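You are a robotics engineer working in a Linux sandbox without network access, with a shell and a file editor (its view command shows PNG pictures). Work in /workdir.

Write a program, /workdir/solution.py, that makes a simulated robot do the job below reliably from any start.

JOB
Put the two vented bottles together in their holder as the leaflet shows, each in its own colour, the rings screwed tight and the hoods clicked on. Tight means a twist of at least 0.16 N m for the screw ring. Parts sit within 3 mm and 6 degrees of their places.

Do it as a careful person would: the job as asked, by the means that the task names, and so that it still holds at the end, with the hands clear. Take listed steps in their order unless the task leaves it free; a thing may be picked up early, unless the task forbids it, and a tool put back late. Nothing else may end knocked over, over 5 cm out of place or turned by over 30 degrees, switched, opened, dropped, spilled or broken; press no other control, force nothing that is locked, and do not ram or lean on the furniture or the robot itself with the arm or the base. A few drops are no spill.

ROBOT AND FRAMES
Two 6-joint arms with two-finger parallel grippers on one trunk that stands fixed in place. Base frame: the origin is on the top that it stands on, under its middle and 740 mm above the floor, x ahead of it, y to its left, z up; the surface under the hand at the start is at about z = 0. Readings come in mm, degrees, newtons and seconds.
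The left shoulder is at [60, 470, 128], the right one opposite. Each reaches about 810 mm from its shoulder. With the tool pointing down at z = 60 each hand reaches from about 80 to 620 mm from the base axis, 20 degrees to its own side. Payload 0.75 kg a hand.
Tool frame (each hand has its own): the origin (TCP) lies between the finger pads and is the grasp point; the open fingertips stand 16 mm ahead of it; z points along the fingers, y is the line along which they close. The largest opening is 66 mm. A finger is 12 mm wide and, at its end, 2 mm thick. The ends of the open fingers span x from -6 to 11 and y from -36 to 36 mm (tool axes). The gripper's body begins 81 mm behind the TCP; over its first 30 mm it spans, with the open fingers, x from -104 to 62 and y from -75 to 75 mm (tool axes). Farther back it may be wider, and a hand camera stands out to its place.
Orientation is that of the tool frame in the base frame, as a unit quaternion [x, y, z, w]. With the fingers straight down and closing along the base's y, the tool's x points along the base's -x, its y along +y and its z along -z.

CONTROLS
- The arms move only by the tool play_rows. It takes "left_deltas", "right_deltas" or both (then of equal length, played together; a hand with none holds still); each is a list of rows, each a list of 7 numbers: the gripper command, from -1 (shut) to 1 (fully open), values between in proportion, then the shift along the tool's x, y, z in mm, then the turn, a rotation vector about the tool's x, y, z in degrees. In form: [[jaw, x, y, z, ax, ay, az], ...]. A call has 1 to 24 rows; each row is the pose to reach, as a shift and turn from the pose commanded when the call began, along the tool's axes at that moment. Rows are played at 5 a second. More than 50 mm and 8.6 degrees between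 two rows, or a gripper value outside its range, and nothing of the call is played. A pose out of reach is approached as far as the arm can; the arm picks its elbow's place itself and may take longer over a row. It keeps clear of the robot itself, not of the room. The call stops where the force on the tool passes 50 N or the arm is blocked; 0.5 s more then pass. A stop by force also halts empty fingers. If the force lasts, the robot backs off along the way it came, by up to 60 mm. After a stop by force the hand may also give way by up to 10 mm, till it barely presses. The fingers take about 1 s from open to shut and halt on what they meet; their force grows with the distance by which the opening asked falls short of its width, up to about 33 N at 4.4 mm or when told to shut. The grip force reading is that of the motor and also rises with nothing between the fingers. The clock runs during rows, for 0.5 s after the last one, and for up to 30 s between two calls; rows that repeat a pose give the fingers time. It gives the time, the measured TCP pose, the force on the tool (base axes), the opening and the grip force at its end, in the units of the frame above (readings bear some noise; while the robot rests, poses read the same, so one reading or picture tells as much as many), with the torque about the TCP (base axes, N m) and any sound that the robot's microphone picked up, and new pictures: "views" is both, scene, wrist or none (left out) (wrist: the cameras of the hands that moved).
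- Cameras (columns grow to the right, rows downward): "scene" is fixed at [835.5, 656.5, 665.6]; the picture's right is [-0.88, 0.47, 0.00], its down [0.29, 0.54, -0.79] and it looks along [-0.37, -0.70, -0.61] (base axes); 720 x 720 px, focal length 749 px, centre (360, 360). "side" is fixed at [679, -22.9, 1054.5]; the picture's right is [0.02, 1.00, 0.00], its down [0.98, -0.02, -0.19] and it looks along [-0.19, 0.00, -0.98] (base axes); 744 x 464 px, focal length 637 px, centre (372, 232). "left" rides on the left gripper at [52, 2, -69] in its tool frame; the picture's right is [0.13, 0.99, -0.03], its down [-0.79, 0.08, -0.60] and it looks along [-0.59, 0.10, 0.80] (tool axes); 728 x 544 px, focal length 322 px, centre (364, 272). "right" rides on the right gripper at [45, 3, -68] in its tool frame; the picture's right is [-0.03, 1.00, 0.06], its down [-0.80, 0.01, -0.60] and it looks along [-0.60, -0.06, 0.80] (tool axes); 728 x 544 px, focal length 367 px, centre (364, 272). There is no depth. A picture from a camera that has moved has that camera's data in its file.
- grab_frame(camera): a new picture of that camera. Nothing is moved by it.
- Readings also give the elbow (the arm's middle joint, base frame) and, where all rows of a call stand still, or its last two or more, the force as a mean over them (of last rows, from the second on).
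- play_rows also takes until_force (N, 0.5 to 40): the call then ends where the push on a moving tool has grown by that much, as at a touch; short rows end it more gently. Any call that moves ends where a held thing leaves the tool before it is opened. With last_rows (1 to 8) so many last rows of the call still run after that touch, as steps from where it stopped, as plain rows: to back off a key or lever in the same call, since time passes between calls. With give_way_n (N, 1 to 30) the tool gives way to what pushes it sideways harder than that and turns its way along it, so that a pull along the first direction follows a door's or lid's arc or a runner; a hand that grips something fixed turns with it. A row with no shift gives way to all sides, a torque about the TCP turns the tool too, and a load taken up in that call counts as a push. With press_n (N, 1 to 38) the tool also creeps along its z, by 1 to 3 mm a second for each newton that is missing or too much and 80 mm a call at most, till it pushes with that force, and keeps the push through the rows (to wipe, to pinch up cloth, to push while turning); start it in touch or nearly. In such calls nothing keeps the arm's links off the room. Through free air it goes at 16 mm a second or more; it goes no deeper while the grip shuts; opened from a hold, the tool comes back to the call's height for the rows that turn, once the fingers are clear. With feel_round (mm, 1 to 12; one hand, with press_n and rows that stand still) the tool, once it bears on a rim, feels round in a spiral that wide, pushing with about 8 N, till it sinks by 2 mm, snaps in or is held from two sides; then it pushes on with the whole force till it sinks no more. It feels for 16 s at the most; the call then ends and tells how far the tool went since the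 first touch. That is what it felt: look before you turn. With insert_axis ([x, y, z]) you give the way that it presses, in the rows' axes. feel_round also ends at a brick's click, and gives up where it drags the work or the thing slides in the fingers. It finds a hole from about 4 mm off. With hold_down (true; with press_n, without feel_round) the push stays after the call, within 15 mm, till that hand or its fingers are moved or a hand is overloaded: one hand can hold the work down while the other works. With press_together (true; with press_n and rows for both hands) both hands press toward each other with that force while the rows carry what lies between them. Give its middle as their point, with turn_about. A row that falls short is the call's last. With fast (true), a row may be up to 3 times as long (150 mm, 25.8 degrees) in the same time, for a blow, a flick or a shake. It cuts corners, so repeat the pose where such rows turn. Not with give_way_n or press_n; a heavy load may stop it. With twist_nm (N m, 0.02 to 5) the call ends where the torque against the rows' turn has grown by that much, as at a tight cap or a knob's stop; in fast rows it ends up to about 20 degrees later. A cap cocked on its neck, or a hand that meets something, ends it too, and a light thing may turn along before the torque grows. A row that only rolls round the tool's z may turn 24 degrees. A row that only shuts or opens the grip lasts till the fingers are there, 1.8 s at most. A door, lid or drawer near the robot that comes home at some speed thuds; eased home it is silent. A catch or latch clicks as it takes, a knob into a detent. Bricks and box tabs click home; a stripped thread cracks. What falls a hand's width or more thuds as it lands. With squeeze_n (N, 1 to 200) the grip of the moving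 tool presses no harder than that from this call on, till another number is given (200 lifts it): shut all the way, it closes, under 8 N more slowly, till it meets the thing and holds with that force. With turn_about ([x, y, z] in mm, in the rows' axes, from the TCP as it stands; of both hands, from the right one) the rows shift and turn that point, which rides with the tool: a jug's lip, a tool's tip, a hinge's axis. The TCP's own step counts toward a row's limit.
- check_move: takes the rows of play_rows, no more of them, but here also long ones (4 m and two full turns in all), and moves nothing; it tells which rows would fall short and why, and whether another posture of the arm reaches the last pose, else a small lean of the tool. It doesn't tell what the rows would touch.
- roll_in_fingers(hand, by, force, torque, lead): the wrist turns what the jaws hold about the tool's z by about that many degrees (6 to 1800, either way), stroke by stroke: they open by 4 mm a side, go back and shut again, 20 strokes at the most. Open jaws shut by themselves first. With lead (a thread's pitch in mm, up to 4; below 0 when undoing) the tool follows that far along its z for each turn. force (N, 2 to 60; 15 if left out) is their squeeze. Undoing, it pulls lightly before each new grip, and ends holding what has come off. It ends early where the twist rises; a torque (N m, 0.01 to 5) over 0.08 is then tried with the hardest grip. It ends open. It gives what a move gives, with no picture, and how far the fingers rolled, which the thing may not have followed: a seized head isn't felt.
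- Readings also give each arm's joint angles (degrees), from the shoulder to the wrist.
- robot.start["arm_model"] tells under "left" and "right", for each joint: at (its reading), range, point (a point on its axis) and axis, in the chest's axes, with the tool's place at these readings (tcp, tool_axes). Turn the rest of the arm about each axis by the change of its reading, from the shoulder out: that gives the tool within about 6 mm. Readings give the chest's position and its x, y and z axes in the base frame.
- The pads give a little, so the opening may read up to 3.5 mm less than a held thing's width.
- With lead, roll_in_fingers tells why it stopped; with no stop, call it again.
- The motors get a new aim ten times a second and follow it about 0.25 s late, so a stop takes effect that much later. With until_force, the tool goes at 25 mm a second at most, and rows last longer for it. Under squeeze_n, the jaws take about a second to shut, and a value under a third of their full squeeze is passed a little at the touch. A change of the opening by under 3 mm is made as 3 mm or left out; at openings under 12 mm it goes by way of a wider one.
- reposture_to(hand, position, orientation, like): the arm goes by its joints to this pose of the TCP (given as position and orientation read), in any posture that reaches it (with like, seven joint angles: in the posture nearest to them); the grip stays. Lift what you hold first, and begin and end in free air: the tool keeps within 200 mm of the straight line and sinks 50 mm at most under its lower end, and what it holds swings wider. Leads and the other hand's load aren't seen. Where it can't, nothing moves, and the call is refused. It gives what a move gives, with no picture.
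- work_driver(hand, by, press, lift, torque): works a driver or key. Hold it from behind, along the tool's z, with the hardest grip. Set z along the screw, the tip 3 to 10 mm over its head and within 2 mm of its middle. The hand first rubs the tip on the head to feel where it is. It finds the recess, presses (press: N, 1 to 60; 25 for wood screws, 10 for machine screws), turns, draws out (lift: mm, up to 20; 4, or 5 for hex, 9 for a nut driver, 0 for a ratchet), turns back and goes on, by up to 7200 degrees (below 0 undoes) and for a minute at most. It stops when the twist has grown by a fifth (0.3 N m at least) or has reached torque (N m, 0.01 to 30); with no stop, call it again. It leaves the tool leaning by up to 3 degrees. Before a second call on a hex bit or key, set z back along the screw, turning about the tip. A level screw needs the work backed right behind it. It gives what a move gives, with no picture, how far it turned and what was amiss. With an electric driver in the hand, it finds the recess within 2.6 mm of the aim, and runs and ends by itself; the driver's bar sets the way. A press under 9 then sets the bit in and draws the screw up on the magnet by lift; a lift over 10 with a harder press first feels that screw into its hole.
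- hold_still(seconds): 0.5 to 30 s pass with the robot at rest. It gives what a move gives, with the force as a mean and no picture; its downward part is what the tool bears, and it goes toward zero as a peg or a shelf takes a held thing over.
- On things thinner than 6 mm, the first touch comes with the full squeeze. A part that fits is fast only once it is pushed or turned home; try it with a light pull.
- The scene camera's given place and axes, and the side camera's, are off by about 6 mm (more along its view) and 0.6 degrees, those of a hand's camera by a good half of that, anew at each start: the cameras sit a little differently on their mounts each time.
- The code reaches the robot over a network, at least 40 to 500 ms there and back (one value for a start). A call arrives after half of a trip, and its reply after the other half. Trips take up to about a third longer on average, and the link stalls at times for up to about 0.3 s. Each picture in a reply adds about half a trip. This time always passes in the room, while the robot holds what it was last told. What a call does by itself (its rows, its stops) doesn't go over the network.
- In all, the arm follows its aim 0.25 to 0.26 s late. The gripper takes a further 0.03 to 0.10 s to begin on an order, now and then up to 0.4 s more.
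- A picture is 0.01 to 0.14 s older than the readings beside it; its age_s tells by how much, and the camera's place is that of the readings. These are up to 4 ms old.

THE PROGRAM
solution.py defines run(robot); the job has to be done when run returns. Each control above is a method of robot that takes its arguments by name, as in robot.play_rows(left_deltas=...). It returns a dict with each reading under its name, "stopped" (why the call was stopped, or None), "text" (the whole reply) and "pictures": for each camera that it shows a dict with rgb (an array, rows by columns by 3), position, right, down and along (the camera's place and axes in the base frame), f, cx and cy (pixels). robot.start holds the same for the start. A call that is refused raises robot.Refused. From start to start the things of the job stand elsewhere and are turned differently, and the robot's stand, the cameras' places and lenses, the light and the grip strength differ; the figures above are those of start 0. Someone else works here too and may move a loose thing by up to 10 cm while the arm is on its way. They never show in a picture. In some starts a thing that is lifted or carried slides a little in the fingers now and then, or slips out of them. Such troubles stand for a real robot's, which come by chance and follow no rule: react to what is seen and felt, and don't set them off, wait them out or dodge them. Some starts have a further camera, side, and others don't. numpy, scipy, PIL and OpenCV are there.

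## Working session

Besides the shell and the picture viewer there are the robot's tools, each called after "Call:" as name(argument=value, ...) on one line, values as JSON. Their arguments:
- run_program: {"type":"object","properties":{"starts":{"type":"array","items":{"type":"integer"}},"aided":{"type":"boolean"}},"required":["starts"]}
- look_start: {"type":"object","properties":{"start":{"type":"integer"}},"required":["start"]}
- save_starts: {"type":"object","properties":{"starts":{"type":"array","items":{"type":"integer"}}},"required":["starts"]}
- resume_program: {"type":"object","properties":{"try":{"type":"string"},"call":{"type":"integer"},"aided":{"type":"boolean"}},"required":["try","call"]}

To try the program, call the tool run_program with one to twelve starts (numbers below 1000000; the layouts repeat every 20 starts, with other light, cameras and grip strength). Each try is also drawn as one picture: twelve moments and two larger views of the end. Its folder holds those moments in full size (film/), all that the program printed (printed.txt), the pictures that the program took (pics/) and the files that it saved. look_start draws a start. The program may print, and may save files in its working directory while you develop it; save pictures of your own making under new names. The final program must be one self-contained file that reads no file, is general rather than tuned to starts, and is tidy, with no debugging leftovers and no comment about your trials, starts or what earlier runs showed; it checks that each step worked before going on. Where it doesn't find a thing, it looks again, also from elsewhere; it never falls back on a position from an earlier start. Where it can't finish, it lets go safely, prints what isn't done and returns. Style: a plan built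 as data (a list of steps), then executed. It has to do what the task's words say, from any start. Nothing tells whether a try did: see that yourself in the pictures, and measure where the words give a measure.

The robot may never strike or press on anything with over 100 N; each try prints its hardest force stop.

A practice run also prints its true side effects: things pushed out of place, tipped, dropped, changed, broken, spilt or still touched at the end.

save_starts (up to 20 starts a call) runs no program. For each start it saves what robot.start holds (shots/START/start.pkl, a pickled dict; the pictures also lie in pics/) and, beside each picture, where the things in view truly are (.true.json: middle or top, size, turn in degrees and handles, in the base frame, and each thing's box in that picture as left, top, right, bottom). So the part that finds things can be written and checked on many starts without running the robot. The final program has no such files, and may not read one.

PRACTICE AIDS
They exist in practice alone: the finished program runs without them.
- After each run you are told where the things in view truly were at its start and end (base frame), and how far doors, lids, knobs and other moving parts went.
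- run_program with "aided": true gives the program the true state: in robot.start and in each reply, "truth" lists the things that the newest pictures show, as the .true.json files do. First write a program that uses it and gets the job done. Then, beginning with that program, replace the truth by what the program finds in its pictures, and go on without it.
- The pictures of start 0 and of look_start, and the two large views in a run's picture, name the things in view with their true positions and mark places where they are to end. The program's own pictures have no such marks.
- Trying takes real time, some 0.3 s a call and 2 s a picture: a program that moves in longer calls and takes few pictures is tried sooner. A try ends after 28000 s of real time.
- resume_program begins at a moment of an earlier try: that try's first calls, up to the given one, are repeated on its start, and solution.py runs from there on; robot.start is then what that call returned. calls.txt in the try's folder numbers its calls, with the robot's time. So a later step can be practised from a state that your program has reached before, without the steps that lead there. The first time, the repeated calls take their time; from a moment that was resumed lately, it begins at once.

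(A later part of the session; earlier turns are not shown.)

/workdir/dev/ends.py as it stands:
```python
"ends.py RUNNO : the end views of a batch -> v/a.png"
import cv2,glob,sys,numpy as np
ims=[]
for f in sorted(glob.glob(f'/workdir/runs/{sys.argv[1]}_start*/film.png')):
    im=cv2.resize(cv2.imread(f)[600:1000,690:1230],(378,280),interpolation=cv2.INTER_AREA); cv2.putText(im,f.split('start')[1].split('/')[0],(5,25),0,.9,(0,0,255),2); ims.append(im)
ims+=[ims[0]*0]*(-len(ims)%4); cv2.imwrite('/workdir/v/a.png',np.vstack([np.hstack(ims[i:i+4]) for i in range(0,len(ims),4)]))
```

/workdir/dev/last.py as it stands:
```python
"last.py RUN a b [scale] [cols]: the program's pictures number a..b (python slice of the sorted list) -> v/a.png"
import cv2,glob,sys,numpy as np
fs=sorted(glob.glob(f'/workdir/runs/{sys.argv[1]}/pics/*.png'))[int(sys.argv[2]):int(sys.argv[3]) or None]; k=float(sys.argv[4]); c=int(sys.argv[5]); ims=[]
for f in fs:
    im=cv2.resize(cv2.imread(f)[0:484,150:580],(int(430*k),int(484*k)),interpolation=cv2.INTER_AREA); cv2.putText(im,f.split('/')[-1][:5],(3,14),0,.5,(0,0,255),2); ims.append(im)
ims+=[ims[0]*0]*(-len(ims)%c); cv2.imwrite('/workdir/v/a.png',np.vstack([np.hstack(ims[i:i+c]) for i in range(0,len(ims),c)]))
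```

Call:
run_program(starts=[140,141,142,143,144,145,146,147,148,149])

```text
start 140: the program ran to its end; ended at 1016 s after 599 calls; force stops 0; side effects: none; picture: runs/040_start140/film.png
truly, at the start (base frame, mm): twin bottle holder middle [401.0, -3.0, 16.0], turned 92.0 degrees; vented bottle middle [432.0, -402.0, 53.0], turned 85.0 degrees; vent tube middle [399.0, -286.0, 47.0], turned -90.0 degrees; latex teat middle [416.0, -212.0, 24.0], turned -33.0 degrees; vented bottle middle [375.0, 376.0, 53.0], turned -94.0 degrees; vent tube middle [392.0, 269.0, 47.0], turned 108.0 degrees; latex teat middle [369.0, 196.0, 24.0], turned 92.0 degrees; screw ring middle [490.0, -233.0, 14.0], turned -124.0 degrees; bottle hood middle [483.0, -333.0, 24.0], turned 113.0 degrees; screw ring middle [471.0, 233.0, 14.0], turned -98.0 degrees; bottle hood middle [469.0, 374.0, 24.0], turned 67.0 degrees; bottle parts tray middle [411.0, 283.0, 24.0], turned 92.0 degrees; leaflet middle [185.0, 54.0, 132.0], turned 89.0 degrees
truly, at the end (base frame, mm): twin bottle holder middle [392.0, 2.0, 16.0], turned 93.0 degrees; vented bottle middle [395.0, -56.0, 58.0], turned -139.0 degrees; vent tube middle [395.0, -56.0, 79.0], turned 57.0 degrees; latex teat middle [395.0, -56.0, 130.0], turned 112.0 degrees; vented bottle middle [389.0, 60.0, 58.0], turned 13.0 degrees; vent tube middle [389.0, 60.0, 79.0], turned -126.0 degrees; latex teat middle [390.0, 60.0, 130.0], turned -130.0 degrees; screw ring middle [395.0, -56.0, 110.0], turned 32.0 degrees; bottle hood middle [395.0, -56.0, 135.0], turned 87.0 degrees; screw ring middle [389.0, 60.0, 110.0], turned -107.0 degrees; bottle hood middle [389.0, 60.0, 135.0], turned 26.0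 degrees; bottle parts tray middle [411.0, 283.0, 24.0], turned 92.0 degrees; bottle parts tray middle [460.0, -300.0, 24.0], turned 95.0 degrees; leaflet middle [185.0, 54.0, 132.0], turned 89.0 degrees
Both bottles are put together in the holder.

start 141: the program ran to its end; ended at 861 s after 601 calls; force stops 0; side effects: none; picture: runs/040_start141/film.png
truly, at the start (base frame, mm): twin bottle holder middle [381.0, -38.0, 8.0], turned 97.0 degrees; vented bottle middle [442.0, -393.0, 43.0], turned -134.0 degrees; vent tube middle [459.0, -328.0, 36.0], turned 153.0 degrees; latex teat middle [412.0, -257.0, 15.0], turned -153.0 degrees; vented bottle middle [317.0, 317.0, 43.0], turned -48.0 degrees; vent tube middle [312.0, 249.0, 36.0], turned -132.0 degrees; latex teat middle [323.0, 171.0, 15.0], turned 97.0 degrees; screw ring middle [387.0, 169.0, 6.0], turned -142.0 degrees; bottle hood middle [516.0, -373.0, 15.0], turned 155.0 degrees; screw ring middle [522.0, -269.0, 6.0], turned 117.0 degrees; bottle hood middle [484.0, 293.0, 12.0], turned -17.0 degrees; leaflet middle [164.0, 1.0, 125.0], turned 95.0 degrees; bottle parts tray middle [355.0, 255.0, 16.0], turned 97.0 degrees; bottle parts tray middle [478.0, -331.0, 16.0], turned 103.0 degrees
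truly, at the end (base frame, mm): twin bottle holder middle [360.0, -17.0, 8.0], turned 98.0 degrees; vented bottle middle [368.0, -70.0, 47.0], turned 160.0 degrees; vent tube middle [369.0, -70.0, 66.0], turned 138.0 degrees; latex teat middle [368.0, -70.0, 115.0], turned 174.0 degrees; vented bottle middle [352.0, 37.0, 47.0], turned -93.0 degrees; vent tube middle [351.0, 37.0, 66.0], turned 159.0 degrees; latex teat middle [352.0, 37.0, 115.0], turned -8.0 degrees; screw ring middle [368.0, -70.0, 95.0], turned 70.0 degrees; bottle hood middle [368.0, -70.0, 119.0], turned -156.0 degrees; screw ring middle [352.0, 37.0, 95.0], turned -36.0 degrees; bottle hood middle [352.0, 37.0, 119.0], turned -38.0 degrees; bottle parts tray middle [478.0, -331.0, 16.0], turned 103.0 degrees; bottle parts tray middle [354.0, 254.0, 16.0], turned 97.0 degrees; leaflet middle [164.0, 1.0, 125.0], turned 95.0 degrees
Both bottles are put together in the holder.

start 142: the program ran to its end; ended at 999 s after 627 calls; force stops 0; side effects: none; picture: runs/040_start142/film.png
truly, at the start (base frame, mm): twin bottle holder middle [428.0, -8.0, 6.0], turned 84.0 degrees; vented bottle middle [464.0, 340.0, 41.0], turned -122.0 degrees; vent tube middle [419.0, -291.0, 34.0], turned 93.0 degrees; latex teat middle [409.0, -233.0, 13.0], turned 60.0 degrees; vented bottle middle [372.0, -369.0, 41.0], turned -149.0 degrees; vent tube middle [374.0, 299.0, 5.0], turned 97.0 degrees; latex teat middle [427.0, 199.0, 13.0], turned 84.0 degrees; screw ring middle [493.0, 214.0, 4.0], turned -101.0 degrees; bottle hood middle [454.0, -372.0, 13.0], turned -13.0 degrees; screw ring middle [487.0, -261.0, 4.0], turned 119.0 degrees; bottle hood middle [626.0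, 265.0, 9.0], turned -147.0 degrees; leaflet middle [200.0, -31.0, 123.0], turned 94.0 degrees; bottle parts tray middle [449.0, -320.0, 14.0], turned 77.0 degrees; bottle parts tray middle [477.0, 273.0, 14.0], turned 84.0 degrees
truly, at the end (base frame, mm): twin bottle holder middle [427.0, -8.0, 6.0], turned 84.0 degrees; vented bottle middle [422.0, -62.0, 45.0], turned -30.0 degrees; vent tube middle [422.0, -62.0, 64.0], turned -122.0 degrees; latex teat middle [423.0, -62.0, 113.0], turned 114.0 degrees; vented bottle middle [432.0, 45.0, 45.0], turned -34.0 degrees; vent tube middle [433.0, 45.0, 64.0], turned 141.0 degrees; latex teat middle [433.0, 45.0, 113.0], turned 180.0 degrees; screw ring middle [422.0, -62.0, 93.0], turned 67.0 degrees; bottle hood middle [422.0, -62.0, 117.0], turned -92.0 degrees; screw ring middle [432.0, 45.0, 93.0], turned 62.0 degrees; bottle hood middle [432.0, 45.0, 117.0], turned -165.0 degrees; bottle parts tray middle [449.0, -320.0, 14.0], turned 77.0 degrees; bottle parts tray middle [476.0, 273.0, 14.0], turned 84.0 degrees; leaflet middle [200.0, -31.0, 123.0], turned 94.0 degrees
Both bottles are put together in the holder.

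start 143: the program ran to its end; ended at 1009 s after 655 calls; force stops 0; side effects: none; picture: runs/040_start143/film.png
truly, at the start (base frame, mm): twin bottle holder middle [409.0, -42.0, 14.0], turned 86.0 degrees; vented bottle middle [410.0, 309.0, 49.0], turned 126.0 degrees; vent tube middle [397.0, -361.0, 43.0], turned -53.0 degrees; latex teat middle [398.0, -269.0, 22.0], turned 30.0 degrees; vented bottle middle [418.0, -458.0, 49.0], turned -17.0 degrees; vent tube middle [558.0, 362.0, 17.0], turned -140.0 degrees; latex teat middle [409.0, 159.0, 22.0], turned 93.0 degrees; screw ring middle [469.0, 227.0, 13.0], turned -85.0 degrees; bottle hood middle [490.0, 305.0, 22.0], turned -172.0 degrees; screw ring middle [479.0, -296.0, 13.0], turned 22.0 degrees; bottle hood middle [483.0, -403.0, 22.0], turned 176.0 degrees; bottle parts tray middle [458.0, -352.0, 22.0], turned 98.0 degrees; leaflet middle [194.0, -55.0, 132.0], turned 90.0 degrees; bottle parts tray middle [456.0, 243.0, 22.0], turned 84.0 degrees
truly, at the end (base frame, mm): twin bottle holder middle [405.0, -42.0, 14.0], turned 87.0 degrees; vented bottle middle [401.0, -97.0, 54.0], turned 161.0 degrees; vent tube middle [401.0, -97.0, 73.0], turned 50.0 degrees; latex teat middle [401.0, -97.0, 121.0], turned 131.0 degrees; vented bottle middle [409.0, 12.0, 54.0], turned 145.0 degrees; vent tube middle [409.0, 12.0, 73.0], turned -147.0 degrees; latex teat middle [408.0, 12.0, 121.0], turned -108.0 degrees; screw ring middle [401.0, -97.0, 102.0], turned 14.0 degrees; bottle hood middle [401.0, -97.0, 126.0], turned 160.0 degrees; screw ring middle [409.0, 12.0, 102.0], turned -116.0 degrees; bottle hood middle [409.0, 12.0, 126.0], turned -85.0 degrees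; bottle parts tray middle [458.0, -352.0, 22.0], turned 98.0 degrees; bottle parts tray middle [456.0, 243.0, 22.0], turned 84.0 degrees; leaflet middle [194.0, -55.0, 132.0], turned 90.0 degrees
Trouble: the latex teat has moved
Both bottles are put together in the holder.

start 144: the program ran to its end; ended at 1078 s after 626 calls; force stops 0; side effects: none; picture: runs/040_start144/film.png
truly, at the start (base frame, mm): twin bottle holder middle [429.0, 20.0, 13.0], turned 95.0 degrees; vented bottle middle [470.0, -333.0, 51.0], turned 129.0 degrees; vent tube middle [466.0, -246.0, 44.0], turned 21.0 degrees; latex teat middle [470.0, -190.0, 21.0], turned -118.0 degrees; vented bottle middle [387.0, 383.0, 51.0], turned -52.0 degrees; vent tube middle [396.0, 321.0, 44.0], turned 34.0 degrees; latex teat middle [399.0, 249.0, 21.0], turned -8.0 degrees; screw ring middle [567.0, -208.0, 11.0], turned 88.0 degrees; bottle hood middle [474.0, 380.0, 21.0], turned 131.0 degrees; screw ring middle [479.0, 258.0, 11.0], turned -152.0 degrees; bottle hood middle [572.0, -305.0, 21.0], turned -101.0 degrees; leaflet middle [209.0, 47.0, 129.0], turned 101.0 degrees; bottle parts tray middle [434.0, 313.0, 22.0], turned 97.0 degrees; bottle parts tray middle [523.0, -268.0, 22.0], turned 87.0 degrees
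truly, at the end (base frame, mm): twin bottle holder middle [399.0, 1.0, 13.0], turned 94.0 degrees; vented bottle middle [403.0, -59.0, 57.0], turned 26.0 degrees; vent tube middle [404.0, -59.0, 77.0], turned -72.0 degrees; latex teat middle [404.0, -59.0, 130.0], turned 147.0 degrees; vented bottle middle [394.0, 62.0, 57.0], turned -106.0 degrees; vent tube middle [394.0, 62.0, 77.0], turned -61.0 degrees; latex teat middle [394.0, 62.0, 130.0], turned -98.0 degrees; screw ring middle [403.0, -59.0, 109.0], turned -64.0 degrees; bottle hood middle [403.0, -59.0, 135.0], turned 134.0 degrees; screw ring middle [394.0, 62.0, 109.0], turned 48.0 degrees; bottle hood middle [394.0, 62.0, 135.0], turned -87.0 degrees; bottle parts tray middle [434.0, 314.0, 22.0], turned 97.0 degrees; bottle parts tray middle [522.0, -269.0, 22.0], turned 87.0 degrees; leaflet middle [209.0, 47.0, 129.0], turned 101.0 degrees
Trouble: the latex teat has moved
Both bottles are put together in the holder.

start 145: the program ran to its end; ended at 1111 s after 689 calls; force stops 0; side effects: none; picture: runs/040_start145/film.png
truly, at the start (base frame, mm): twin bottle holder middle [530.0, -80.0, 13.0], turned -108.0 degrees; vented bottle middle [433.0, -452.0, 49.0], turned -117.0 degrees; vent tube middle [453.0, -375.0, 43.0], turned -16.0 degrees; latex teat middle [468.0, -276.0, 21.0], turned -21.0 degrees; vented bottle middle [514.0, 326.0, 49.0], turned 118.0 degrees; vent tube middle [436.0, 251.0, 15.0], turned -121.0 degrees; latex teat middle [477.0, 168.0, 21.0], turned 87.0 degrees; screw ring middle [558.0, 213.0, 12.0], turned -29.0 degrees; bottle hood middle [578.0, 279.0, 21.0], turned 109.0 degrees; screw ring middle [547.0, -308.0, 12.0],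 turned -91.0 degrees; bottle hood middle [535.0, -422.0, 21.0], turned 109.0 degrees; leaflet middle [264.0, -14.0, 131.0], turned 92.0 degrees; bottle parts tray middle [524.0, 247.0, 21.0], turned 87.0 degrees; bottle parts tray middle [504.0, -361.0, 21.0], turned 85.0 degrees
truly, at the end (base frame, mm): twin bottle holder middle [528.0, -74.0, 13.0], turned -107.0 degrees; vented bottle middle [513.0, -127.0, 54.0], turned 141.0 degrees; vent tube middle [513.0, -127.0, 73.0], turned -104.0 degrees; latex teat middle [513.0, -127.0, 123.0], turned -122.0 degrees; vented bottle middle [544.0, -19.0, 54.0], turned -40.0 degrees; vent tube middle [543.0, -19.0, 73.0], turned -177.0 degrees; latex teat middle [543.0, -19.0, 123.0], turned -36.0 degrees; screw ring middle [513.0, -127.0, 103.0], turned 49.0 degrees; bottle hood middle [513.0, -127.0, 128.0], turned 48.0 degrees; screw ring middle [544.0, -19.0, 103.0], turned -156.0 degrees; bottle hood middle [544.0, -19.0, 128.0], turned -146.0 degrees; bottle parts tray middle [503.0, -361.0, 21.0], turned 85.0 degrees; bottle parts tray middle [524.0, 247.0, 21.0], turned 87.0 degrees; leaflet middle [264.0, -14.0, 131.0], turned 92.0 degrees
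Both bottles are put together in the holder.

start 146: the program ran to its end; ended at 1127 s after 634 calls; force stops 0; side effects: none; picture: runs/040_start146/film.png
truly, at the start (base frame, mm): twin bottle holder middle [413.0, -51.0, 7.0], turned 86.0 degrees; vented bottle middle [411.0, -459.0, 43.0], turned -133.0 degrees; vent tube middle [403.0, -347.0, 36.0], turned -168.0 degrees; latex teat middle [388.0, -284.0, 15.0], turned 96.0 degrees; vented bottle middle [394.0, 272.0, 43.0], turned 24.0 degrees; vent tube middle [555.0, 252.0, 10.0], turned 34.0 degrees; latex teat middle [403.0, 153.0, 15.0], turned 86.0 degrees; screw ring middle [460.0, 179.0, 5.0], turned 12.0 degrees; bottle hood middle [483.0, 295.0, 15.0], turned -168.0 degrees; screw ring middle [464.0, -296.0, 5.0], turned -57.0 degrees; bottle hood middle [509.0, -388.0, 15.0], turned 68.0 degrees; leaflet middle [182.0, -92.0, 124.0], turned 81.0 degrees; bottle parts tray middle [451.0, 232.0, 15.0], turned 86.0 degrees; bottle parts tray middle [441.0, -361.0, 15.0], turned 96.0 degrees
truly, at the end (base frame, mm): twin bottle holder middle [407.0, -48.0, 7.0], turned 88.0 degrees; vented bottle middle [405.0, -104.0, 48.0], turned -173.0 degrees; vent tube middle [405.0, -104.0, 67.0], turned 142.0 degrees; latex teat middle [405.0, -104.0, 117.0], turned 35.0 degrees; vented bottle middle [409.0, 8.0, 48.0], turned -92.0 degrees; vent tube middle [409.0, 7.0, 67.0], turned -124.0 degrees; latex teat middle [409.0, 7.0, 117.0], turned -57.0 degrees; screw ring middle [405.0, -104.0, 97.0], turned 132.0 degrees; bottle hood middle [405.0, -104.0, 122.0], turned -167.0 degrees; screw ring middle [409.0, 8.0, 97.0], turned -61.0 degrees; bottle hood middle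 [409.0, 8.0, 122.0], turned 136.0 degrees; bottle parts tray middle [441.0, -361.0, 15.0], turned 96.0 degrees; bottle parts tray middle [451.0, 232.0, 15.0], turned 86.0 degrees; leaflet middle [182.0, -92.0, 124.0], turned 81.0 degrees
Both bottles are put together in the holder.

start 147: the program ran to its end; ended at 1094 s after 651 calls; force stops 0; side effects: none; picture: runs/040_start147/film.png
truly, at the start (base frame, mm): twin bottle holder middle [405.0, -65.0, 11.0], turned 92.0 degrees; vented bottle middle [384.0, -455.0, 46.0], turned 161.0 degrees; vent tube middle [430.0, -355.0, 40.0], turned -129.0 degrees; latex teat middle [408.0, -279.0, 18.0], turned 113.0 degrees; vented bottle middle [369.0, 313.0, 46.0], turned -130.0 degrees; vent tube middle [245.0, 290.0, 30.0], turned 156.0 degrees; latex teat middle [374.0, 138.0, 18.0], turned 92.0 degrees; screw ring middle [446.0, 161.0, 9.0], turned -169.0 degrees; bottle hood middle [442.0, 264.0, 18.0], turned 38.0 degrees; screw ring middle [482.0, -318.0, 9.0], turned 101.0 degrees; bottle hood middle [478.0, -445.0, 18.0], turned -124.0 degrees; leaflet middle [184.0, -120.0, 128.0], turned 90.0 degrees; bottle parts tray middle [414.0, 221.0, 19.0], turned 92.0 degrees; bottle parts tray middle [455.0, -376.0, 19.0], turned 85.0 degrees
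truly, at the end (base frame, mm): twin bottle holder middle [401.0, -66.0, 11.0], turned 93.0 degrees; vented bottle middle [404.0, -122.0, 51.0], turned 27.0 degrees; vent tube middle [404.0, -121.0, 70.0], turned 72.0 degrees; latex teat middle [404.0, -121.0, 119.0], turned -40.0 degrees; vented bottle middle [398.0, -11.0, 51.0], turned 70.0 degrees; vent tube middle [398.0, -10.0, 70.0], turned 91.0 degrees; latex teat middle [398.0, -10.0, 119.0], turned -82.0 degrees; screw ring middle [404.0, -122.0, 100.0], turned -68.0 degrees; bottle hood middle [404.0, -122.0, 124.0], turned 56.0 degrees; screw ring middle [398.0, -11.0, 100.0], turned -33.0 degrees; bottle hood middle [398.0, -11.0, 124.0], turned -136.0 degrees; bottle parts tray middle [455.0, -376.0, 19.0], turned 85.0 degrees; bottle parts tray middle [414.0, 220.0, 19.0], turned 92.0 degrees; leaflet middle [184.0, -120.0, 128.0], turned 90.0 degrees
Both bottles are put together in the holder.

start 148: the program ran to its end; ended at 1148 s after 648 calls; force stops 0; side effects: none; picture: runs/040_start148/film.png
truly, at the start (base frame, mm): twin bottle holder middle [414.0, -69.0, 9.0], turned 85.0 degrees; vented bottle middle [488.0, 313.0, 44.0], turned -27.0 degrees; vent tube middle [387.0, -346.0, 38.0], turned -93.0 degrees; latex teat middle [376.0, -273.0, 17.0], turned 85.0 degrees; vented bottle middle [364.0, -413.0, 44.0], turned -108.0 degrees; vent tube middle [437.0, 272.0, 10.0], turned -17.0 degrees; latex teat middle [443.0, 192.0, 17.0], turned -156.0 degrees; screw ring middle [523.0, 198.0, 8.0], turned -165.0 degrees; bottle hood middle [580.0, 288.0, 17.0], turned -41.0 degrees; screw ring middle [458.0, -335.0, 8.0], turned 135.0 degrees; bottle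 hood middle [438.0, -404.0, 17.0], turned -167.0 degrees; leaflet middle [193.0, -27.0, 127.0], turned 84.0 degrees; bottle parts tray middle [499.0, 230.0, 17.0], turned 75.0 degrees; bottle parts tray middle [410.0, -355.0, 17.0], turned 85.0 degrees
truly, at the end (base frame, mm): twin bottle holder middle [410.0, -65.0, 9.0], turned 86.0 degrees; vented bottle middle [406.0, -119.0, 48.0], turned -140.0 degrees; vent tube middle [406.0, -118.0, 67.0], turned -118.0 degrees; latex teat middle [405.0, -119.0, 115.0], turned 39.0 degrees; vented bottle middle [413.0, -11.0, 48.0], turned 175.0 degrees; vent tube middle [413.0, -11.0, 67.0], turned -95.0 degrees; latex teat middle [412.0, -11.0, 115.0], turned 97.0 degrees; screw ring middle [406.0, -119.0, 96.0], turned 7.0 degrees; bottle hood middle [406.0, -119.0, 120.0], turned -61.0 degrees; screw ring middle [413.0, -11.0, 96.0], turned -26.0 degrees; bottle hood middle [413.0, -11.0, 120.0], turned -89.0 degrees; bottle parts tray middle [410.0, -355.0, 17.0], turned 85.0 degrees; bottle parts tray middle [500.0, 232.0, 17.0], turned 75.0 degrees; leaflet middle [193.0, -27.0, 127.0], turned 84.0 degrees
Both bottles are put together in the holder.

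start 149: the program ran to its end; ended at 1159 s after 614 calls; force stops 0; side effects: none; picture: runs/040_start149/film.png
truly, at the start (base frame, mm): twin bottle holder middle [477.0, -16.0, 11.0], turned 96.0 degrees; vented bottle middle [470.0, 369.0, 49.0], turned 100.0 degrees; vent tube middle [509.0, -308.0, 42.0], turned -165.0 degrees; latex teat middle [539.0, -199.0, 19.0], turned -172.0 degrees; vented bottle middle [516.0, -371.0, 49.0], turned 127.0 degrees; vent tube middle [397.0, 243.0, 42.0], turned -125.0 degrees; latex teat middle [443.0, 195.0, 19.0], turned 72.0 degrees; screw ring middle [483.0, 252.0, 10.0], turned 98.0 degrees; bottle hood middle [625.0, -355.0, 19.0], turned 141.0 degrees; screw ring middle [613.0, -227.0, 10.0], turned -26.0 degrees; bottle hood middle [598.0, 376.0, 15.0], turned 142.0 degrees; leaflet middle [252.0, -62.0, 128.0], turned 96.0 degrees; bottle parts tray middle [466.0, 270.0, 20.0], turned 108.0 degrees
truly, at the end (base frame, mm): twin bottle holder middle [473.0, -11.0, 11.0], turned 97.0 degrees; vented bottle middle [480.0, -70.0, 54.0], turned -60.0 degrees; vent tube middle [479.0, -70.0, 75.0], turned 165.0 degrees; latex teat middle [479.0, -71.0, 127.0], turned 168.0 degrees; vented bottle middle [467.0, 47.0, 54.0], turned 105.0 degrees; vent tube middle [467.0, 47.0, 75.0], turned -161.0 degrees; latex teat middle [467.0, 47.0, 127.0], turned -31.0 degrees; screw ring middle [480.0, -70.0, 106.0], turned 0.0 degrees; bottle hood middle [480.0, -70.0, 132.0], turned -172.0 degrees; screw ring middle [467.0, 47.0, 106.0], turned -122.0 degrees; bottle hood middle [467.0, 47.0, 132.0], turned 121.0 degrees; bottle parts tray middle [466.0, 270.0, 20.0], turned 108.0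 degrees; bottle parts tray middle [573.0, -291.0, 20.0], turned 95.0 degrees; leaflet middle [252.0, -62.0, 128.0], turned 96.0 degrees
Trouble: the orange bottle has moved
Both bottles are put together in the holder.
```

```bash
cd /workdir && python3 dev/ends.py 040
```

```text
(no output)
```

View /workdir/v/a.png

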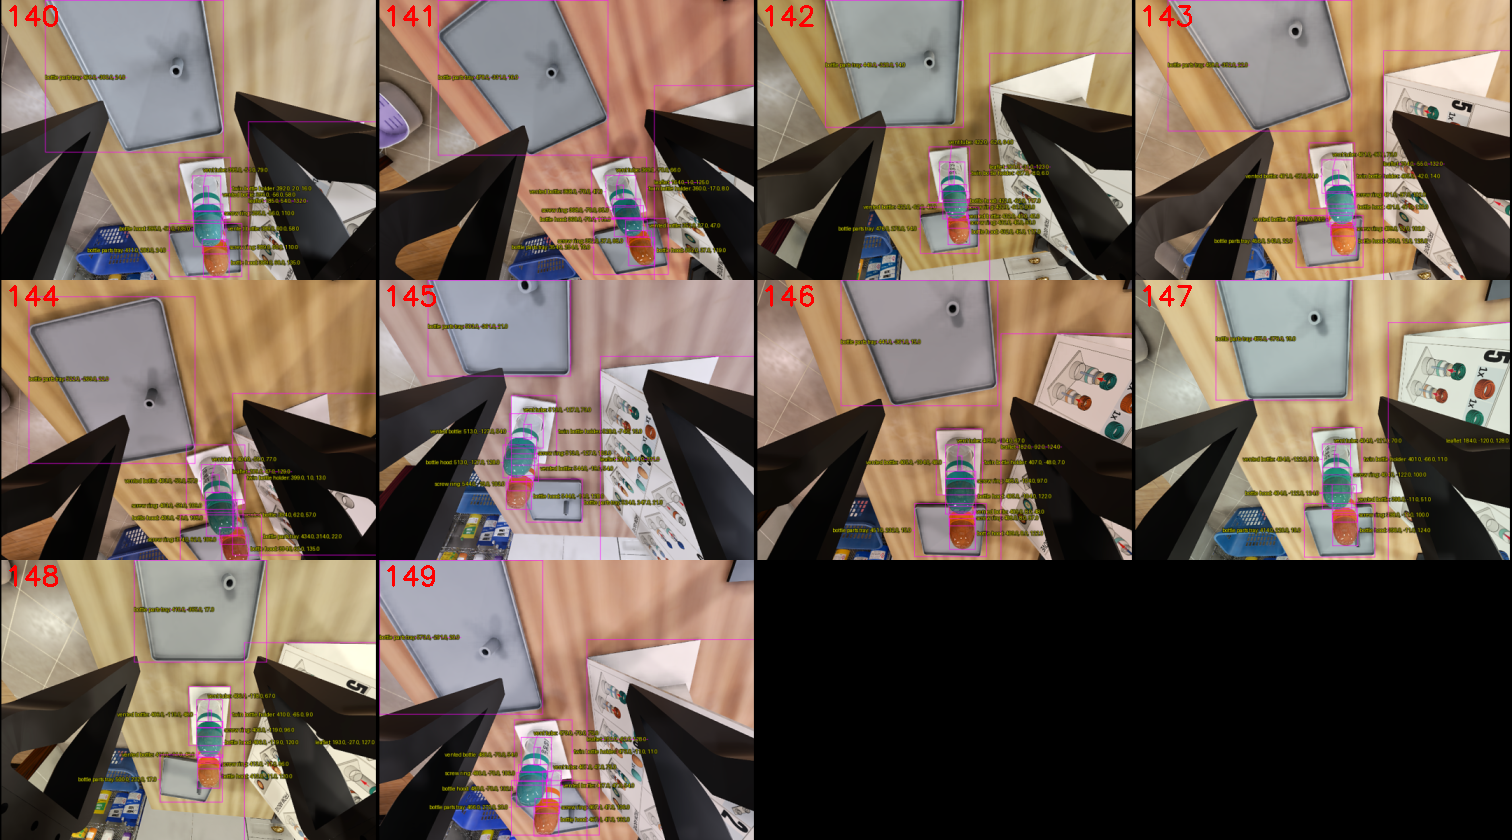

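Call:
run_program(starts=[150,151,152,153,154,155,156,157,158,159])

```text
start 150: the program ran to its end; ended at 1030 s after 638 calls; force stops 0; side effects: none; picture: runs/041_start150/film.png
truly, at the start (base frame, mm): twin bottle holder middle [444.0, -7.0, 9.0], turned 93.0 degrees; vented bottle middle [385.0, 364.0, 46.0], turned -100.0 degrees; vent tube middle [490.0, -315.0, 39.0], turned 72.0 degrees; latex teat middle [473.0, -231.0, 17.0], turned -144.0 degrees; vented bottle middle [478.0, -381.0, 46.0], turned -124.0 degrees; vent tube middle [573.0, 324.0, 7.0], turned -172.0 degrees; latex teat middle [409.0, 194.0, 17.0], turned 93.0 degrees; screw ring middle [548.0, -225.0, 8.0], turned 140.0 degrees; bottle hood middle [465.0, 326.0, 17.0], turned -172.0 degrees; screw ring middle [486.0, 230.0, 8.0], turned 168.0 degrees; bottle hood middle [556.0, -317.0, 17.0], turned -152.0 degrees; leaflet middle [216.0, 17.0, 126.0], turned 100.0 degrees; bottle parts tray middle [449.0, 279.0, 18.0], turned 93.0 degrees; bottle parts tray middle [526.0, -292.0, 18.0], turned 103.0 degrees
truly, at the end (base frame, mm): twin bottle holder middle [434.0, -2.0, 9.0], turned 95.0 degrees; vented bottle middle [438.0, -59.0, 51.0], turned 94.0 degrees; vent tube middle [439.0, -59.0, 71.0], turned -84.0 degrees; latex teat middle [439.0, -59.0, 121.0], turned 48.0 degrees; vented bottle middle [428.0, 55.0, 51.0], turned 109.0 degrees; vent tube middle [429.0, 56.0, 71.0], turned -94.0 degrees; latex teat middle [429.0, 55.0, 121.0], turned -78.0 degrees; screw ring middle [438.0, -59.0, 101.0], turned 162.0 degrees; bottle hood middle [438.0, -59.0, 126.0], turned -124.0 degrees; screw ring middle [428.0, 55.0, 101.0], turned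 -67.0 degrees; bottle hood middle [428.0, 55.0, 126.0], turned -134.0 degrees; bottle parts tray middle [449.0, 279.0, 18.0], turned 93.0 degrees; bottle parts tray middle [526.0, -292.0, 18.0], turned 103.0 degrees; leaflet middle [216.0, 17.0, 126.0], turned 100.0 degrees
Both bottles are put together in the holder.

start 151: the program ran to its end; ended at 846 s after 395 calls; force stops 0; side effects: none; picture: runs/041_start151/film.png
truly, at the start (base frame, mm): twin bottle holder middle [411.0, 8.0, 15.0], turned 91.0 degrees; vented bottle middle [424.0, -376.0, 51.0], turned -77.0 degrees; vent tube middle [402.0, -308.0, 44.0], turned -35.0 degrees; latex teat middle [429.0, -238.0, 22.0], turned -125.0 degrees; vented bottle middle [401.0, 363.0, 51.0], turned -20.0 degrees; vent tube middle [461.0, 290.0, 16.0], turned -74.0 degrees; latex teat middle [385.0, 211.0, 22.0], turned 91.0 degrees; screw ring middle [504.0, -248.0, 13.0], turned -25.0 degrees; bottle hood middle [516.0, -328.0, 22.0], turned 111.0 degrees; screw ring middle [521.0, 276.0, 14.0], turned 1.0 degrees; bottle hood middle [564.0, 379.0, 19.0], turned -91.0 degrees; leaflet middle [189.0, -50.0, 132.0], turned 89.0 degrees; bottle parts tray middle [427.0, 293.0, 23.0], turned 91.0 degrees; bottle parts tray middle [465.0, -300.0, 23.0], turned 85.0 degrees
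truly, at the end (base frame, mm): twin bottle holder middle [401.0, -7.0, 15.0], turned 85.0 degrees; vented bottle middle [396.0, -63.0, 56.0], turned 145.0 degrees; vent tube middle [396.0, -63.0, 75.0], turned -119.0 degrees; latex teat middle [397.0, -64.0, 125.0], turned 142.0 degrees; vented bottle middle [405.0, 49.0, 56.0], turned -51.0 degrees; vent tube middle [405.0, 48.0, 75.0], turned 29.0 degrees; latex teat middle [405.0, 49.0, 125.0], turned 74.0 degrees; screw ring middle [396.0, -63.0, 105.0], turned 63.0 degrees; bottle hood middle [516.0, -328.0, 22.0], turned 111.0 degrees; screw ring middle [520.0, 277.0, 14.0], turned 1.0 degrees; bottle hood middle [564.0, 379.0, 19.0], turned -91.0 degrees; bottle parts tray middle [425.0, 294.0, 23.0], turned 91.0 degrees; bottle parts tray middle [465.0, -300.0, 23.0], turned 85.0 degrees; leaflet middle [189.0, -50.0, 132.0], turned 89.0 degrees
Trouble: the holder has moved
Trouble: the orange ring is stuck fast on the tray's rim
Not done: fit the left ring; screw the left ring tight; fit the right hood; click the right hood on; fit the left hood; click the left hood on; check the bottles with the hands clear

start 152: the program ran to its end; ended at 1020 s after 670 calls; force stops 0; side effects: none; picture: runs/041_start152/film.png
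truly, at the start (base frame, mm): twin bottle holder middle [491.0, -38.0, 12.0], turned -73.0 degrees; vented bottle middle [504.0, -393.0, 48.0], turned 70.0 degrees; vent tube middle [475.0, -307.0, 41.0], turned -159.0 degrees; latex teat middle [485.0, -234.0, 20.0], turned 86.0 degrees; vented bottle middle [382.0, 321.0, 48.0], turned -47.0 degrees; vent tube middle [596.0, 259.0, 10.0], turned -35.0 degrees; latex teat middle [403.0, 169.0, 20.0], turned 94.0 degrees; screw ring middle [570.0, -266.0, 11.0], turned -48.0 degrees; bottle hood middle [432.0, 280.0, 20.0], turned -141.0 degrees; screw ring middle [501.0, 168.0, 11.0], turned 174.0 degrees; bottle hood middle [581.0, -340.0, 20.0], turned -41.0 degrees; leaflet middle [230.0, 23.0, 130.0], turned 97.0 degrees; bottle parts tray middle [439.0, 252.0, 20.0], turned 94.0 degrees; bottle parts tray middle [523.0, -324.0, 20.0], turned 98.0 degrees
truly, at the end (base frame, mm): twin bottle holder middle [487.0, -41.0, 12.0], turned -74.0 degrees; vented bottle middle [503.0, -94.0, 52.0], turned -140.0 degrees; vent tube middle [503.0, -94.0, 72.0], turned -35.0 degrees; latex teat middle [503.0, -94.0, 121.0], turned -154.0 degrees; vented bottle middle [471.0, 12.0, 52.0], turned 0.0 degrees; vent tube middle [471.0, 12.0, 72.0], turned 113.0 degrees; latex teat middle [471.0, 11.0, 121.0], turned 147.0 degrees; screw ring middle [503.0, -94.0, 101.0], turned 153.0 degrees; bottle hood middle [503.0, -94.0, 125.0], turned -137.0 degrees; screw ring middle [471.0, 12.0, 101.0], turned -18.0 degrees; bottle hood middle [471.0, 12.0, 125.0], turned 18.0 degrees; bottle parts tray middle [439.0, 252.0, 20.0], turned 94.0 degrees; bottle parts tray middle [523.0, -324.0, 20.0], turned 98.0 degrees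; leaflet middle [230.0, 23.0, 130.0], turned 97.0 degrees
Trouble: the blue vent has moved
Both bottles are put together in the holder.

start 153: the program ran to its end; ended at 3345 s after 1040 calls; force stops 0; side effects: vb teat orange was dropped, not set down; picture: runs/041_start153/film.png
truly, at the start (base frame, mm): twin bottle holder middle [453.0, -45.0, 10.0], turned 86.0 degrees; vented bottle middle [518.0, 271.0, 47.0], turned -48.0 degrees; vent tube middle [391.0, -328.0, 41.0], turned -20.0 degrees; latex teat middle [412.0, -242.0, 18.0], turned 86.0 degrees; vented bottle middle [386.0, -394.0, 47.0], turned -6.0 degrees; vent tube middle [575.0, 360.0, 14.0], turned 49.0 degrees; latex teat middle [502.0, 161.0, 18.0], turned 115.0 degrees; screw ring middle [496.0, -260.0, 8.0], turned 116.0 degrees; bottle hood middle [471.0, -387.0, 18.0], turned 77.0 degrees; screw ring middle [607.0, 154.0, 8.0], turned 43.0 degrees; bottle hood middle [599.0, 280.0, 18.0], turned -116.0 degrees; leaflet middle [231.0, -44.0, 126.0], turned 85.0 degrees; bottle parts tray middle [451.0, -331.0, 18.0], turned 86.0 degrees
truly, at the end (base frame, mm): twin bottle holder middle [392.0, -13.0, 10.0], turned 87.0 degrees; vented bottle middle [390.0, -71.0, 52.0], turned -94.0 degrees; vent tube middle [390.0, -71.0, 73.0], turned 9.0 degrees; latex teat middle [390.0, -70.0, 125.0], turned 111.0 degrees; vented bottle middle [395.0, 46.0, 52.0], turned -9.0 degrees; vent tube middle [395.0, 45.0, 73.0], turned -46.0 degrees; latex teat middle [452.0, 68.0, 22.0], turned 103.0 degrees; screw ring middle [496.0, -260.0, 8.0], turned 116.0 degrees; bottle hood middle [471.0, -387.0, 18.0], turned 77.0 degrees; screw ring middle [606.0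, 155.0, 8.0], turned 43.0 degrees; bottle hood middle [600.0, 277.0, 18.0], turned -117.0 degrees; bottle parts tray middle [451.0, -331.0, 18.0], turned 86.0 degrees; bottle parts tray middle [548.0, 229.0, 18.0], turned 91.0 degrees; leaflet middle [231.0, -44.0, 126.0], turned 85.0 degrees
Trouble: the left arm stopped: stopped in row 11 (left hand): the held thing left the tool; the commanded pose is now the measured one
Trouble: the latex teat is not to be found
Trouble: the latex teat is not to be found
Trouble: the latex teat is not to be found
Trouble: the latex teat is not to be found
Trouble: the latex teat is not to be found
Trouble: the latex teat is not to be found
Trouble: the latex teat is not to be found
Not done: fit the left teat; fit the right ring; screw the right ring tight; fit the left ring; screw the left ring tight; fit the right hood; click the right hood on; fit the left hood; click the left hood on; slide the holder back; check the bottles with the hands clear

start 154: the program ran to its end; ended at 1031 s after 635 calls; force stops 0; side effects: none; picture: runs/041_start154/film.png
truly, at the start (base frame, mm): twin bottle holder middle [502.0, 1.0, 12.0], turned -100.0 degrees; vented bottle middle [430.0, -424.0, 50.0], turned 88.0 degrees; vent tube middle [459.0, -345.0, 43.0], turned 178.0 degrees; latex teat middle [465.0, -267.0, 20.0], turned -52.0 degrees; vented bottle middle [482.0, 308.0, 50.0], turned 45.0 degrees; vent tube middle [577.0, 370.0, 14.0], turned -92.0 degrees; latex teat middle [465.0, 182.0, 20.0], turned 86.0 degrees; screw ring middle [555.0, 211.0, 11.0], turned -154.0 degrees; bottle hood middle [546.0, -373.0, 20.0], turned 163.0 degrees; screw ring middle [535.0, -282.0, 11.0], turned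 10.0 degrees; bottle hood middle [657.0, 309.0, 16.0], turned 67.0 degrees; leaflet middle [264.0, 6.0, 129.0], turned 81.0 degrees; bottle parts tray middle [515.0, 265.0, 21.0], turned 86.0 degrees; bottle parts tray middle [506.0, -339.0, 21.0], turned 80.0 degrees
truly, at the end (base frame, mm): twin bottle holder middle [485.0, 10.0, 12.0], turned -95.0 degrees; vented bottle middle [480.0, -48.0, 55.0], turned 5.0 degrees; vent tube middle [480.0, -48.0, 76.0], turned 129.0 degrees; latex teat middle [480.0, -48.0, 128.0], turned -95.0 degrees; vented bottle middle [489.0, 69.0, 55.0], turned -96.0 degrees; vent tube middle [489.0, 70.0, 76.0], turned -74.0 degrees; latex teat middle [489.0, 69.0, 128.0], turned 5.0 degrees; screw ring middle [480.0, -48.0, 107.0], turned 77.0 degrees; bottle hood middle [480.0, -48.0, 133.0], turned -158.0 degrees; screw ring middle [489.0, 69.0, 107.0], turned 0.0 degrees; bottle hood middle [489.0, 69.0, 133.0], turned 38.0 degrees; bottle parts tray middle [506.0, -339.0, 21.0], turned 80.0 degrees; bottle parts tray middle [515.0, 265.0, 21.0], turned 86.0 degrees; leaflet middle [264.0, 6.0, 129.0], turned 81.0 degrees
Trouble: the teal bottle has moved
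Both bottles are put together in the holder.

start 155: the program ran to its end; ended at 1011 s after 641 calls; force stops 0; side effects: none; picture: runs/041_start155/film.png
truly, at the start (base frame, mm): twin bottle holder middle [480.0, -60.0, 11.0], turned 107.0 degrees; vented bottle middle [393.0, 319.0, 46.0], turned -73.0 degrees; vent tube middle [432.0, -376.0, 40.0], turned 103.0 degrees; latex teat middle [433.0, -301.0, 18.0], turned -87.0 degrees; vented bottle middle [475.0, -460.0, 46.0], turned -46.0 degrees; vent tube middle [575.0, 272.0, 9.0], turned 163.0 degrees; latex teat middle [414.0, 173.0, 18.0], turned -23.0 degrees; screw ring middle [524.0, -334.0, 10.0], turned 18.0 degrees; bottle hood middle [552.0, -415.0, 18.0], turned 1.0 degrees; screw ring middle [495.0, 188.0, 10.0], turned -123.0 degrees; bottle hood middle [474.0, 312.0, 18.0], turned -93.0 degrees; bottle parts tray middle [491.0, -370.0, 19.0], turned 102.0 degrees; leaflet middle [211.0, -63.0, 129.0], turned 99.0 degrees; bottle parts tray middle [446.0, 242.0, 19.0], turned 88.0 degrees
truly, at the end (base frame, mm): twin bottle holder middle [476.0, -56.0, 11.0], turned 108.0 degrees; vented bottle middle [493.0, -108.0, 50.0], turned -159.0 degrees; vent tube middle [493.0, -108.0, 69.0], turned 88.0 degrees; latex teat middle [493.0, -108.0, 117.0], turned -112.0 degrees; vented bottle middle [459.0, -5.0, 50.0], turned -70.0 degrees; vent tube middle [459.0, -6.0, 69.0], turned -18.0 degrees; latex teat middle [459.0, -6.0, 117.0], turned -81.0 degrees; screw ring middle [493.0, -108.0, 98.0], turned -143.0 degrees; bottle hood middle [493.0, -108.0, 122.0], turned 4.0 degrees; screw ring middle [459.0, -5.0, 98.0], turned -179.0 degrees; bottle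 hood middle [459.0, -5.0, 122.0], turned -98.0 degrees; bottle parts tray middle [446.0, 242.0, 19.0], turned 88.0 degrees; bottle parts tray middle [490.0, -370.0, 19.0], turned 102.0 degrees; leaflet middle [211.0, -63.0, 129.0], turned 99.0 degrees
Both bottles are put together in the holder.

start 156: the program ran to its end; ended at 929 s after 609 calls; force stops 0; side effects: none; picture: runs/041_start156/film.png
truly, at the start (base frame, mm): twin bottle holder middle [443.0, -13.0, 10.0], turned 95.0 degrees; vented bottle middle [369.0, 354.0, 46.0], turned 124.0 degrees; vent tube middle [427.0, -299.0, 40.0], turned -54.0 degrees; latex teat middle [437.0, -217.0, 18.0], turned 95.0 degrees; vented bottle middle [459.0, -387.0, 46.0], turned 97.0 degrees; vent tube middle [395.0, 245.0, 40.0], turned 62.0 degrees; latex teat middle [401.0, 187.0, 18.0], turned 95.0 degrees; screw ring middle [462.0, 219.0, 9.0], turned 20.0 degrees; bottle hood middle [526.0, -360.0, 18.0], turned -153.0 degrees; screw ring middle [521.0, -215.0, 9.0], turned -157.0 degrees; bottle hood middle [485.0, 327.0, 18.0], turned 71.0 degrees; leaflet middle [214.0, 10.0, 127.0], turned 104.0 degrees; bottle parts tray middle [488.0, -295.0, 18.0], turned 95.0 degrees; bottle parts tray middle [437.0, 273.0, 18.0], turned 95.0 degrees
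truly, at the end (base frame, mm): twin bottle holder middle [426.0, -5.0, 10.0], turned 99.0 degrees; vented bottle middle [433.0, -60.0, 51.0], turned 77.0 degrees; vent tube middle [434.0, -60.0, 71.0], turned -102.0 degrees; latex teat middle [434.0, -60.0, 121.0], turned 47.0 degrees; vented bottle middle [416.0, 50.0, 51.0], turned 71.0 degrees; vent tube middle [417.0, 51.0, 71.0], turned 7.0 degrees; latex teat middle [416.0, 51.0, 121.0], turned -3.0 degrees; screw ring middle [433.0, -60.0, 101.0], turned -71.0 degrees; bottle hood middle [433.0, -60.0, 126.0], turned -92.0 degrees; screw ring middle [416.0, 50.0, 101.0], turned 91.0 degrees; bottle hood middle [416.0, 50.0, 126.0], turned -9.0 degrees; bottle parts tray middle [437.0, 273.0, 18.0], turned 95.0 degrees; bottle parts tray middle [488.0, -295.0, 18.0], turned 95.0 degrees; leaflet middle [214.0, 10.0, 127.0], turned 104.0 degrees
Both bottles are put together in the holder.

start 157: the program ran to its end; ended at 941 s after 611 calls; force stops 0; side effects: none; picture: runs/041_start157/film.png
truly, at the start (base frame, mm): twin bottle holder middle [429.0, 56.0, 8.0], turned 96.0 degrees; vented bottle middle [372.0, 423.0, 43.0], turned 116.0 degrees; vent tube middle [492.0, -205.0, 37.0], turned -147.0 degrees; latex teat middle [466.0, -151.0, 16.0], turned -1.0 degrees; vented bottle middle [452.0, -302.0, 43.0], turned 172.0 degrees; vent tube middle [395.0, 314.0, 37.0], turned 4.0 degrees; latex teat middle [395.0, 262.0, 16.0], turned 101.0 degrees; screw ring middle [487.0, 277.0, 7.0], turned -105.0 degrees; bottle hood middle [531.0, -282.0, 16.0], turned 100.0 degrees; screw ring middle [553.0, -203.0, 7.0], turned -12.0 degrees; bottle hood middle [495.0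, 365.0, 16.0], turned 97.0 degrees; leaflet middle [211.0, 88.0, 126.0], turned 90.0 degrees; bottle parts tray middle [515.0, -224.0, 16.0], turned 90.0 degrees; bottle parts tray middle [439.0, 335.0, 16.0], turned 98.0 degrees
truly, at the end (base frame, mm): twin bottle holder middle [419.0, 50.0, 8.0], turned 95.0 degrees; vented bottle middle [424.0, -5.0, 48.0], turned 11.0 degrees; vent tube middle [424.0, -4.0, 67.0], turned 101.0 degrees; latex teat middle [424.0, -4.0, 116.0], turned -121.0 degrees; vented bottle middle [414.0, 105.0, 48.0], turned 76.0 degrees; vent tube middle [414.0, 105.0, 67.0], turned -147.0 degrees; latex teat middle [414.0, 105.0, 116.0], turned -65.0 degrees; screw ring middle [424.0, -5.0, 97.0], turned 142.0 degrees; bottle hood middle [424.0, -5.0, 121.0], turned 119.0 degrees; screw ring middle [414.0, 105.0, 97.0], turned -132.0 degrees; bottle hood middle [414.0, 105.0, 121.0], turned 63.0 degrees; bottle parts tray middle [439.0, 335.0, 16.0], turned 98.0 degrees; bottle parts tray middle [515.0, -224.0, 16.0], turned 90.0 degrees; leaflet middle [211.0, 88.0, 126.0], turned 90.0 degrees
Both bottles are put together in the holder.

start 158: the program ran to its end; ended at 969 s after 630 calls; force stops 0; side effects: none; picture: runs/041_start158/film.png
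truly, at the start (base frame, mm): twin bottle holder middle [424.0, 52.0, 15.0], turned 93.0 degrees; vented bottle middle [436.0, -382.0, 53.0], turned 71.0 degrees; vent tube middle [449.0, -273.0, 46.0], turned 100.0 degrees; latex teat middle [433.0, -179.0, 23.0], turned -146.0 degrees; vented bottle middle [357.0, 415.0, 53.0], turned 76.0 degrees; vent tube middle [544.0, 396.0, 18.0], turned 117.0 degrees; latex teat middle [385.0, 234.0, 23.0], turned 93.0 degrees; screw ring middle [485.0, 277.0, 13.0], turned -1.0 degrees; bottle hood middle [434.0, 432.0, 23.0], turned -1.0 degrees; screw ring middle [512.0, -218.0, 13.0], turned -160.0 degrees; bottle hood middle [532.0, -318.0, 23.0], turned -102.0 degrees; leaflet middle [194.0, 55.0, 131.0], turned 98.0 degrees; bottle parts tray middle [481.0, -284.0, 23.0], turned 90.0 degrees; bottle parts tray middle [426.0, 324.0, 23.0], turned 93.0 degrees
truly, at the end (base frame, mm): twin bottle holder middle [422.0, 49.0, 15.0], turned 93.0 degrees; vented bottle middle [424.0, -12.0, 58.0], turned 2.0 degrees; vent tube middle [424.0, -13.0, 79.0], turned 25.0 degrees; latex teat middle [424.0, -13.0, 132.0], turned 110.0 degrees; vented bottle middle [418.0, 109.0, 58.0], turned -58.0 degrees; vent tube middle [418.0, 109.0, 79.0], turned -95.0 degrees; latex teat middle [418.0, 109.0, 132.0], turned 1.0 degrees; screw ring middle [424.0, -12.0, 111.0], turned -167.0 degrees; bottle hood middle [424.0, -12.0, 138.0], turned 16.0 degrees; screw ring middle [418.0, 109.0, 111.0], turned 109.0 degrees; bottle hood middle [418.0, 109.0, 138.0], turned -96.0 degrees; bottle parts tray middle [426.0, 325.0, 23.0], turned 93.0 degrees; bottle parts tray middle [481.0, -284.0, 23.0], turned 90.0 degrees; leaflet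 middle [194.0, 55.0, 131.0], turned 98.0 degrees
Both bottles are put together in the holder.

start 159: the program ran to its end; ended at 1133 s after 647 calls; force stops 0; side effects: none; picture: runs/041_start159/film.png
truly, at the start (base frame, mm): twin bottle holder middle [437.0, -59.0, 9.0], turned 91.0 degrees; vented bottle middle [375.0, 298.0, 47.0], turned -152.0 degrees; vent tube middle [407.0, -383.0, 40.0], turned -115.0 degrees; latex teat middle [412.0, -290.0, 17.0], turned -3.0 degrees; vented bottle middle [414.0, -472.0, 47.0], turned -52.0 degrees; vent tube middle [549.0, 290.0, 12.0], turned 63.0 degrees; latex teat middle [386.0, 134.0, 17.0], turned 91.0 degrees; screw ring middle [506.0, -284.0, 7.0], turned 90.0 degrees; bottle hood middle [528.0, -388.0, 17.0], turned 114.0 degrees; screw ring middle [446.0, 208.0, 7.0], turned 96.0 degrees; bottle hood middle [487.0, 268.0, 17.0], turned -109.0 degrees; leaflet middle [192.0, -106.0, 125.0], turned 88.0 degrees; bottle parts tray middle [429.0, 221.0, 18.0], turned 91.0 degrees; bottle parts tray middle [468.0, -369.0, 18.0], turned 97.0 degrees
truly, at the end (base frame, mm): twin bottle holder middle [433.0, -56.0, 9.0], turned 91.0 degrees; vented bottle middle [434.0, -116.0, 52.0], turned -171.0 degrees; vent tube middle [433.0, -116.0, 72.0], turned -130.0 degrees; latex teat middle [433.0, -116.0, 125.0], turned -37.0 degrees; vented bottle middle [430.0, 3.0, 52.0], turned -112.0 degrees; vent tube middle [429.0, 3.0, 72.0], turned -66.0 degrees; latex teat middle [430.0, 4.0, 125.0], turned 31.0 degrees; screw ring middle [434.0, -116.0, 104.0], turned -104.0 degrees; bottle hood middle [434.0, -116.0, 130.0], turned 157.0 degrees; screw ring middle [430.0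, 3.0, 104.0], turned -54.0 degrees; bottle hood middle [430.0, 3.0, 130.0], turned 175.0 degrees; bottle parts tray middle [468.0, -369.0, 18.0], turned 97.0 degrees; bottle parts tray middle [429.0, 221.0, 18.0], turned 91.0 degrees; leaflet middle [192.0, -106.0, 125.0], turned 88.0 degrees
Both bottles are put together in the holder.
```

```bash
cd /workdir; sed -n '225,275p' runs/041_start153/calls.txt | awk '{printf "%s:%s%.1f ", $1, substr($4,1,1), $2-t; t=$2} END{print ""}'; grep -n reposture runs/041_start153/calls.txt; python3 dev/last.py 041_start153 84 108 0.42 8
```

```text
225:g462.4 226:p2.0 227:p1.3 228:g0.2 229:g0.3 230:p2.1 231:p1.7 232:p1.3 233:p1.5 234:g0.2 235:g0.3 236:p2.1 237:p1.3 238:p2.7 239:g0.2 240:g0.3 241:g0.6 242:g0.3 243:p5.3 244:p4.1 245:g0.2 246:p1.7 247:g0.2 248:p1.3 249:p1.9 250:p1.1 251:p1.2 252:p1.1 253:p1.0 254:p2.7 255:p1.8 256:g0.1 257:p4.2 258:p1.3 259:p1.3 260:p1.1 261:r0.9 262:p1.1 263:p3.4 264:p3.2 265:p1.5 266:g0.2 267:p3.9 268:p3.5 269:g0.2 270:p3.8 271:p3.5 272:g0.2 273:p12.1 274:p5.2 275:g0.2 
1:1 1.9 s reposture_to
2:2 3.3 s reposture_to
261:261 513.3 s reposture_to
```

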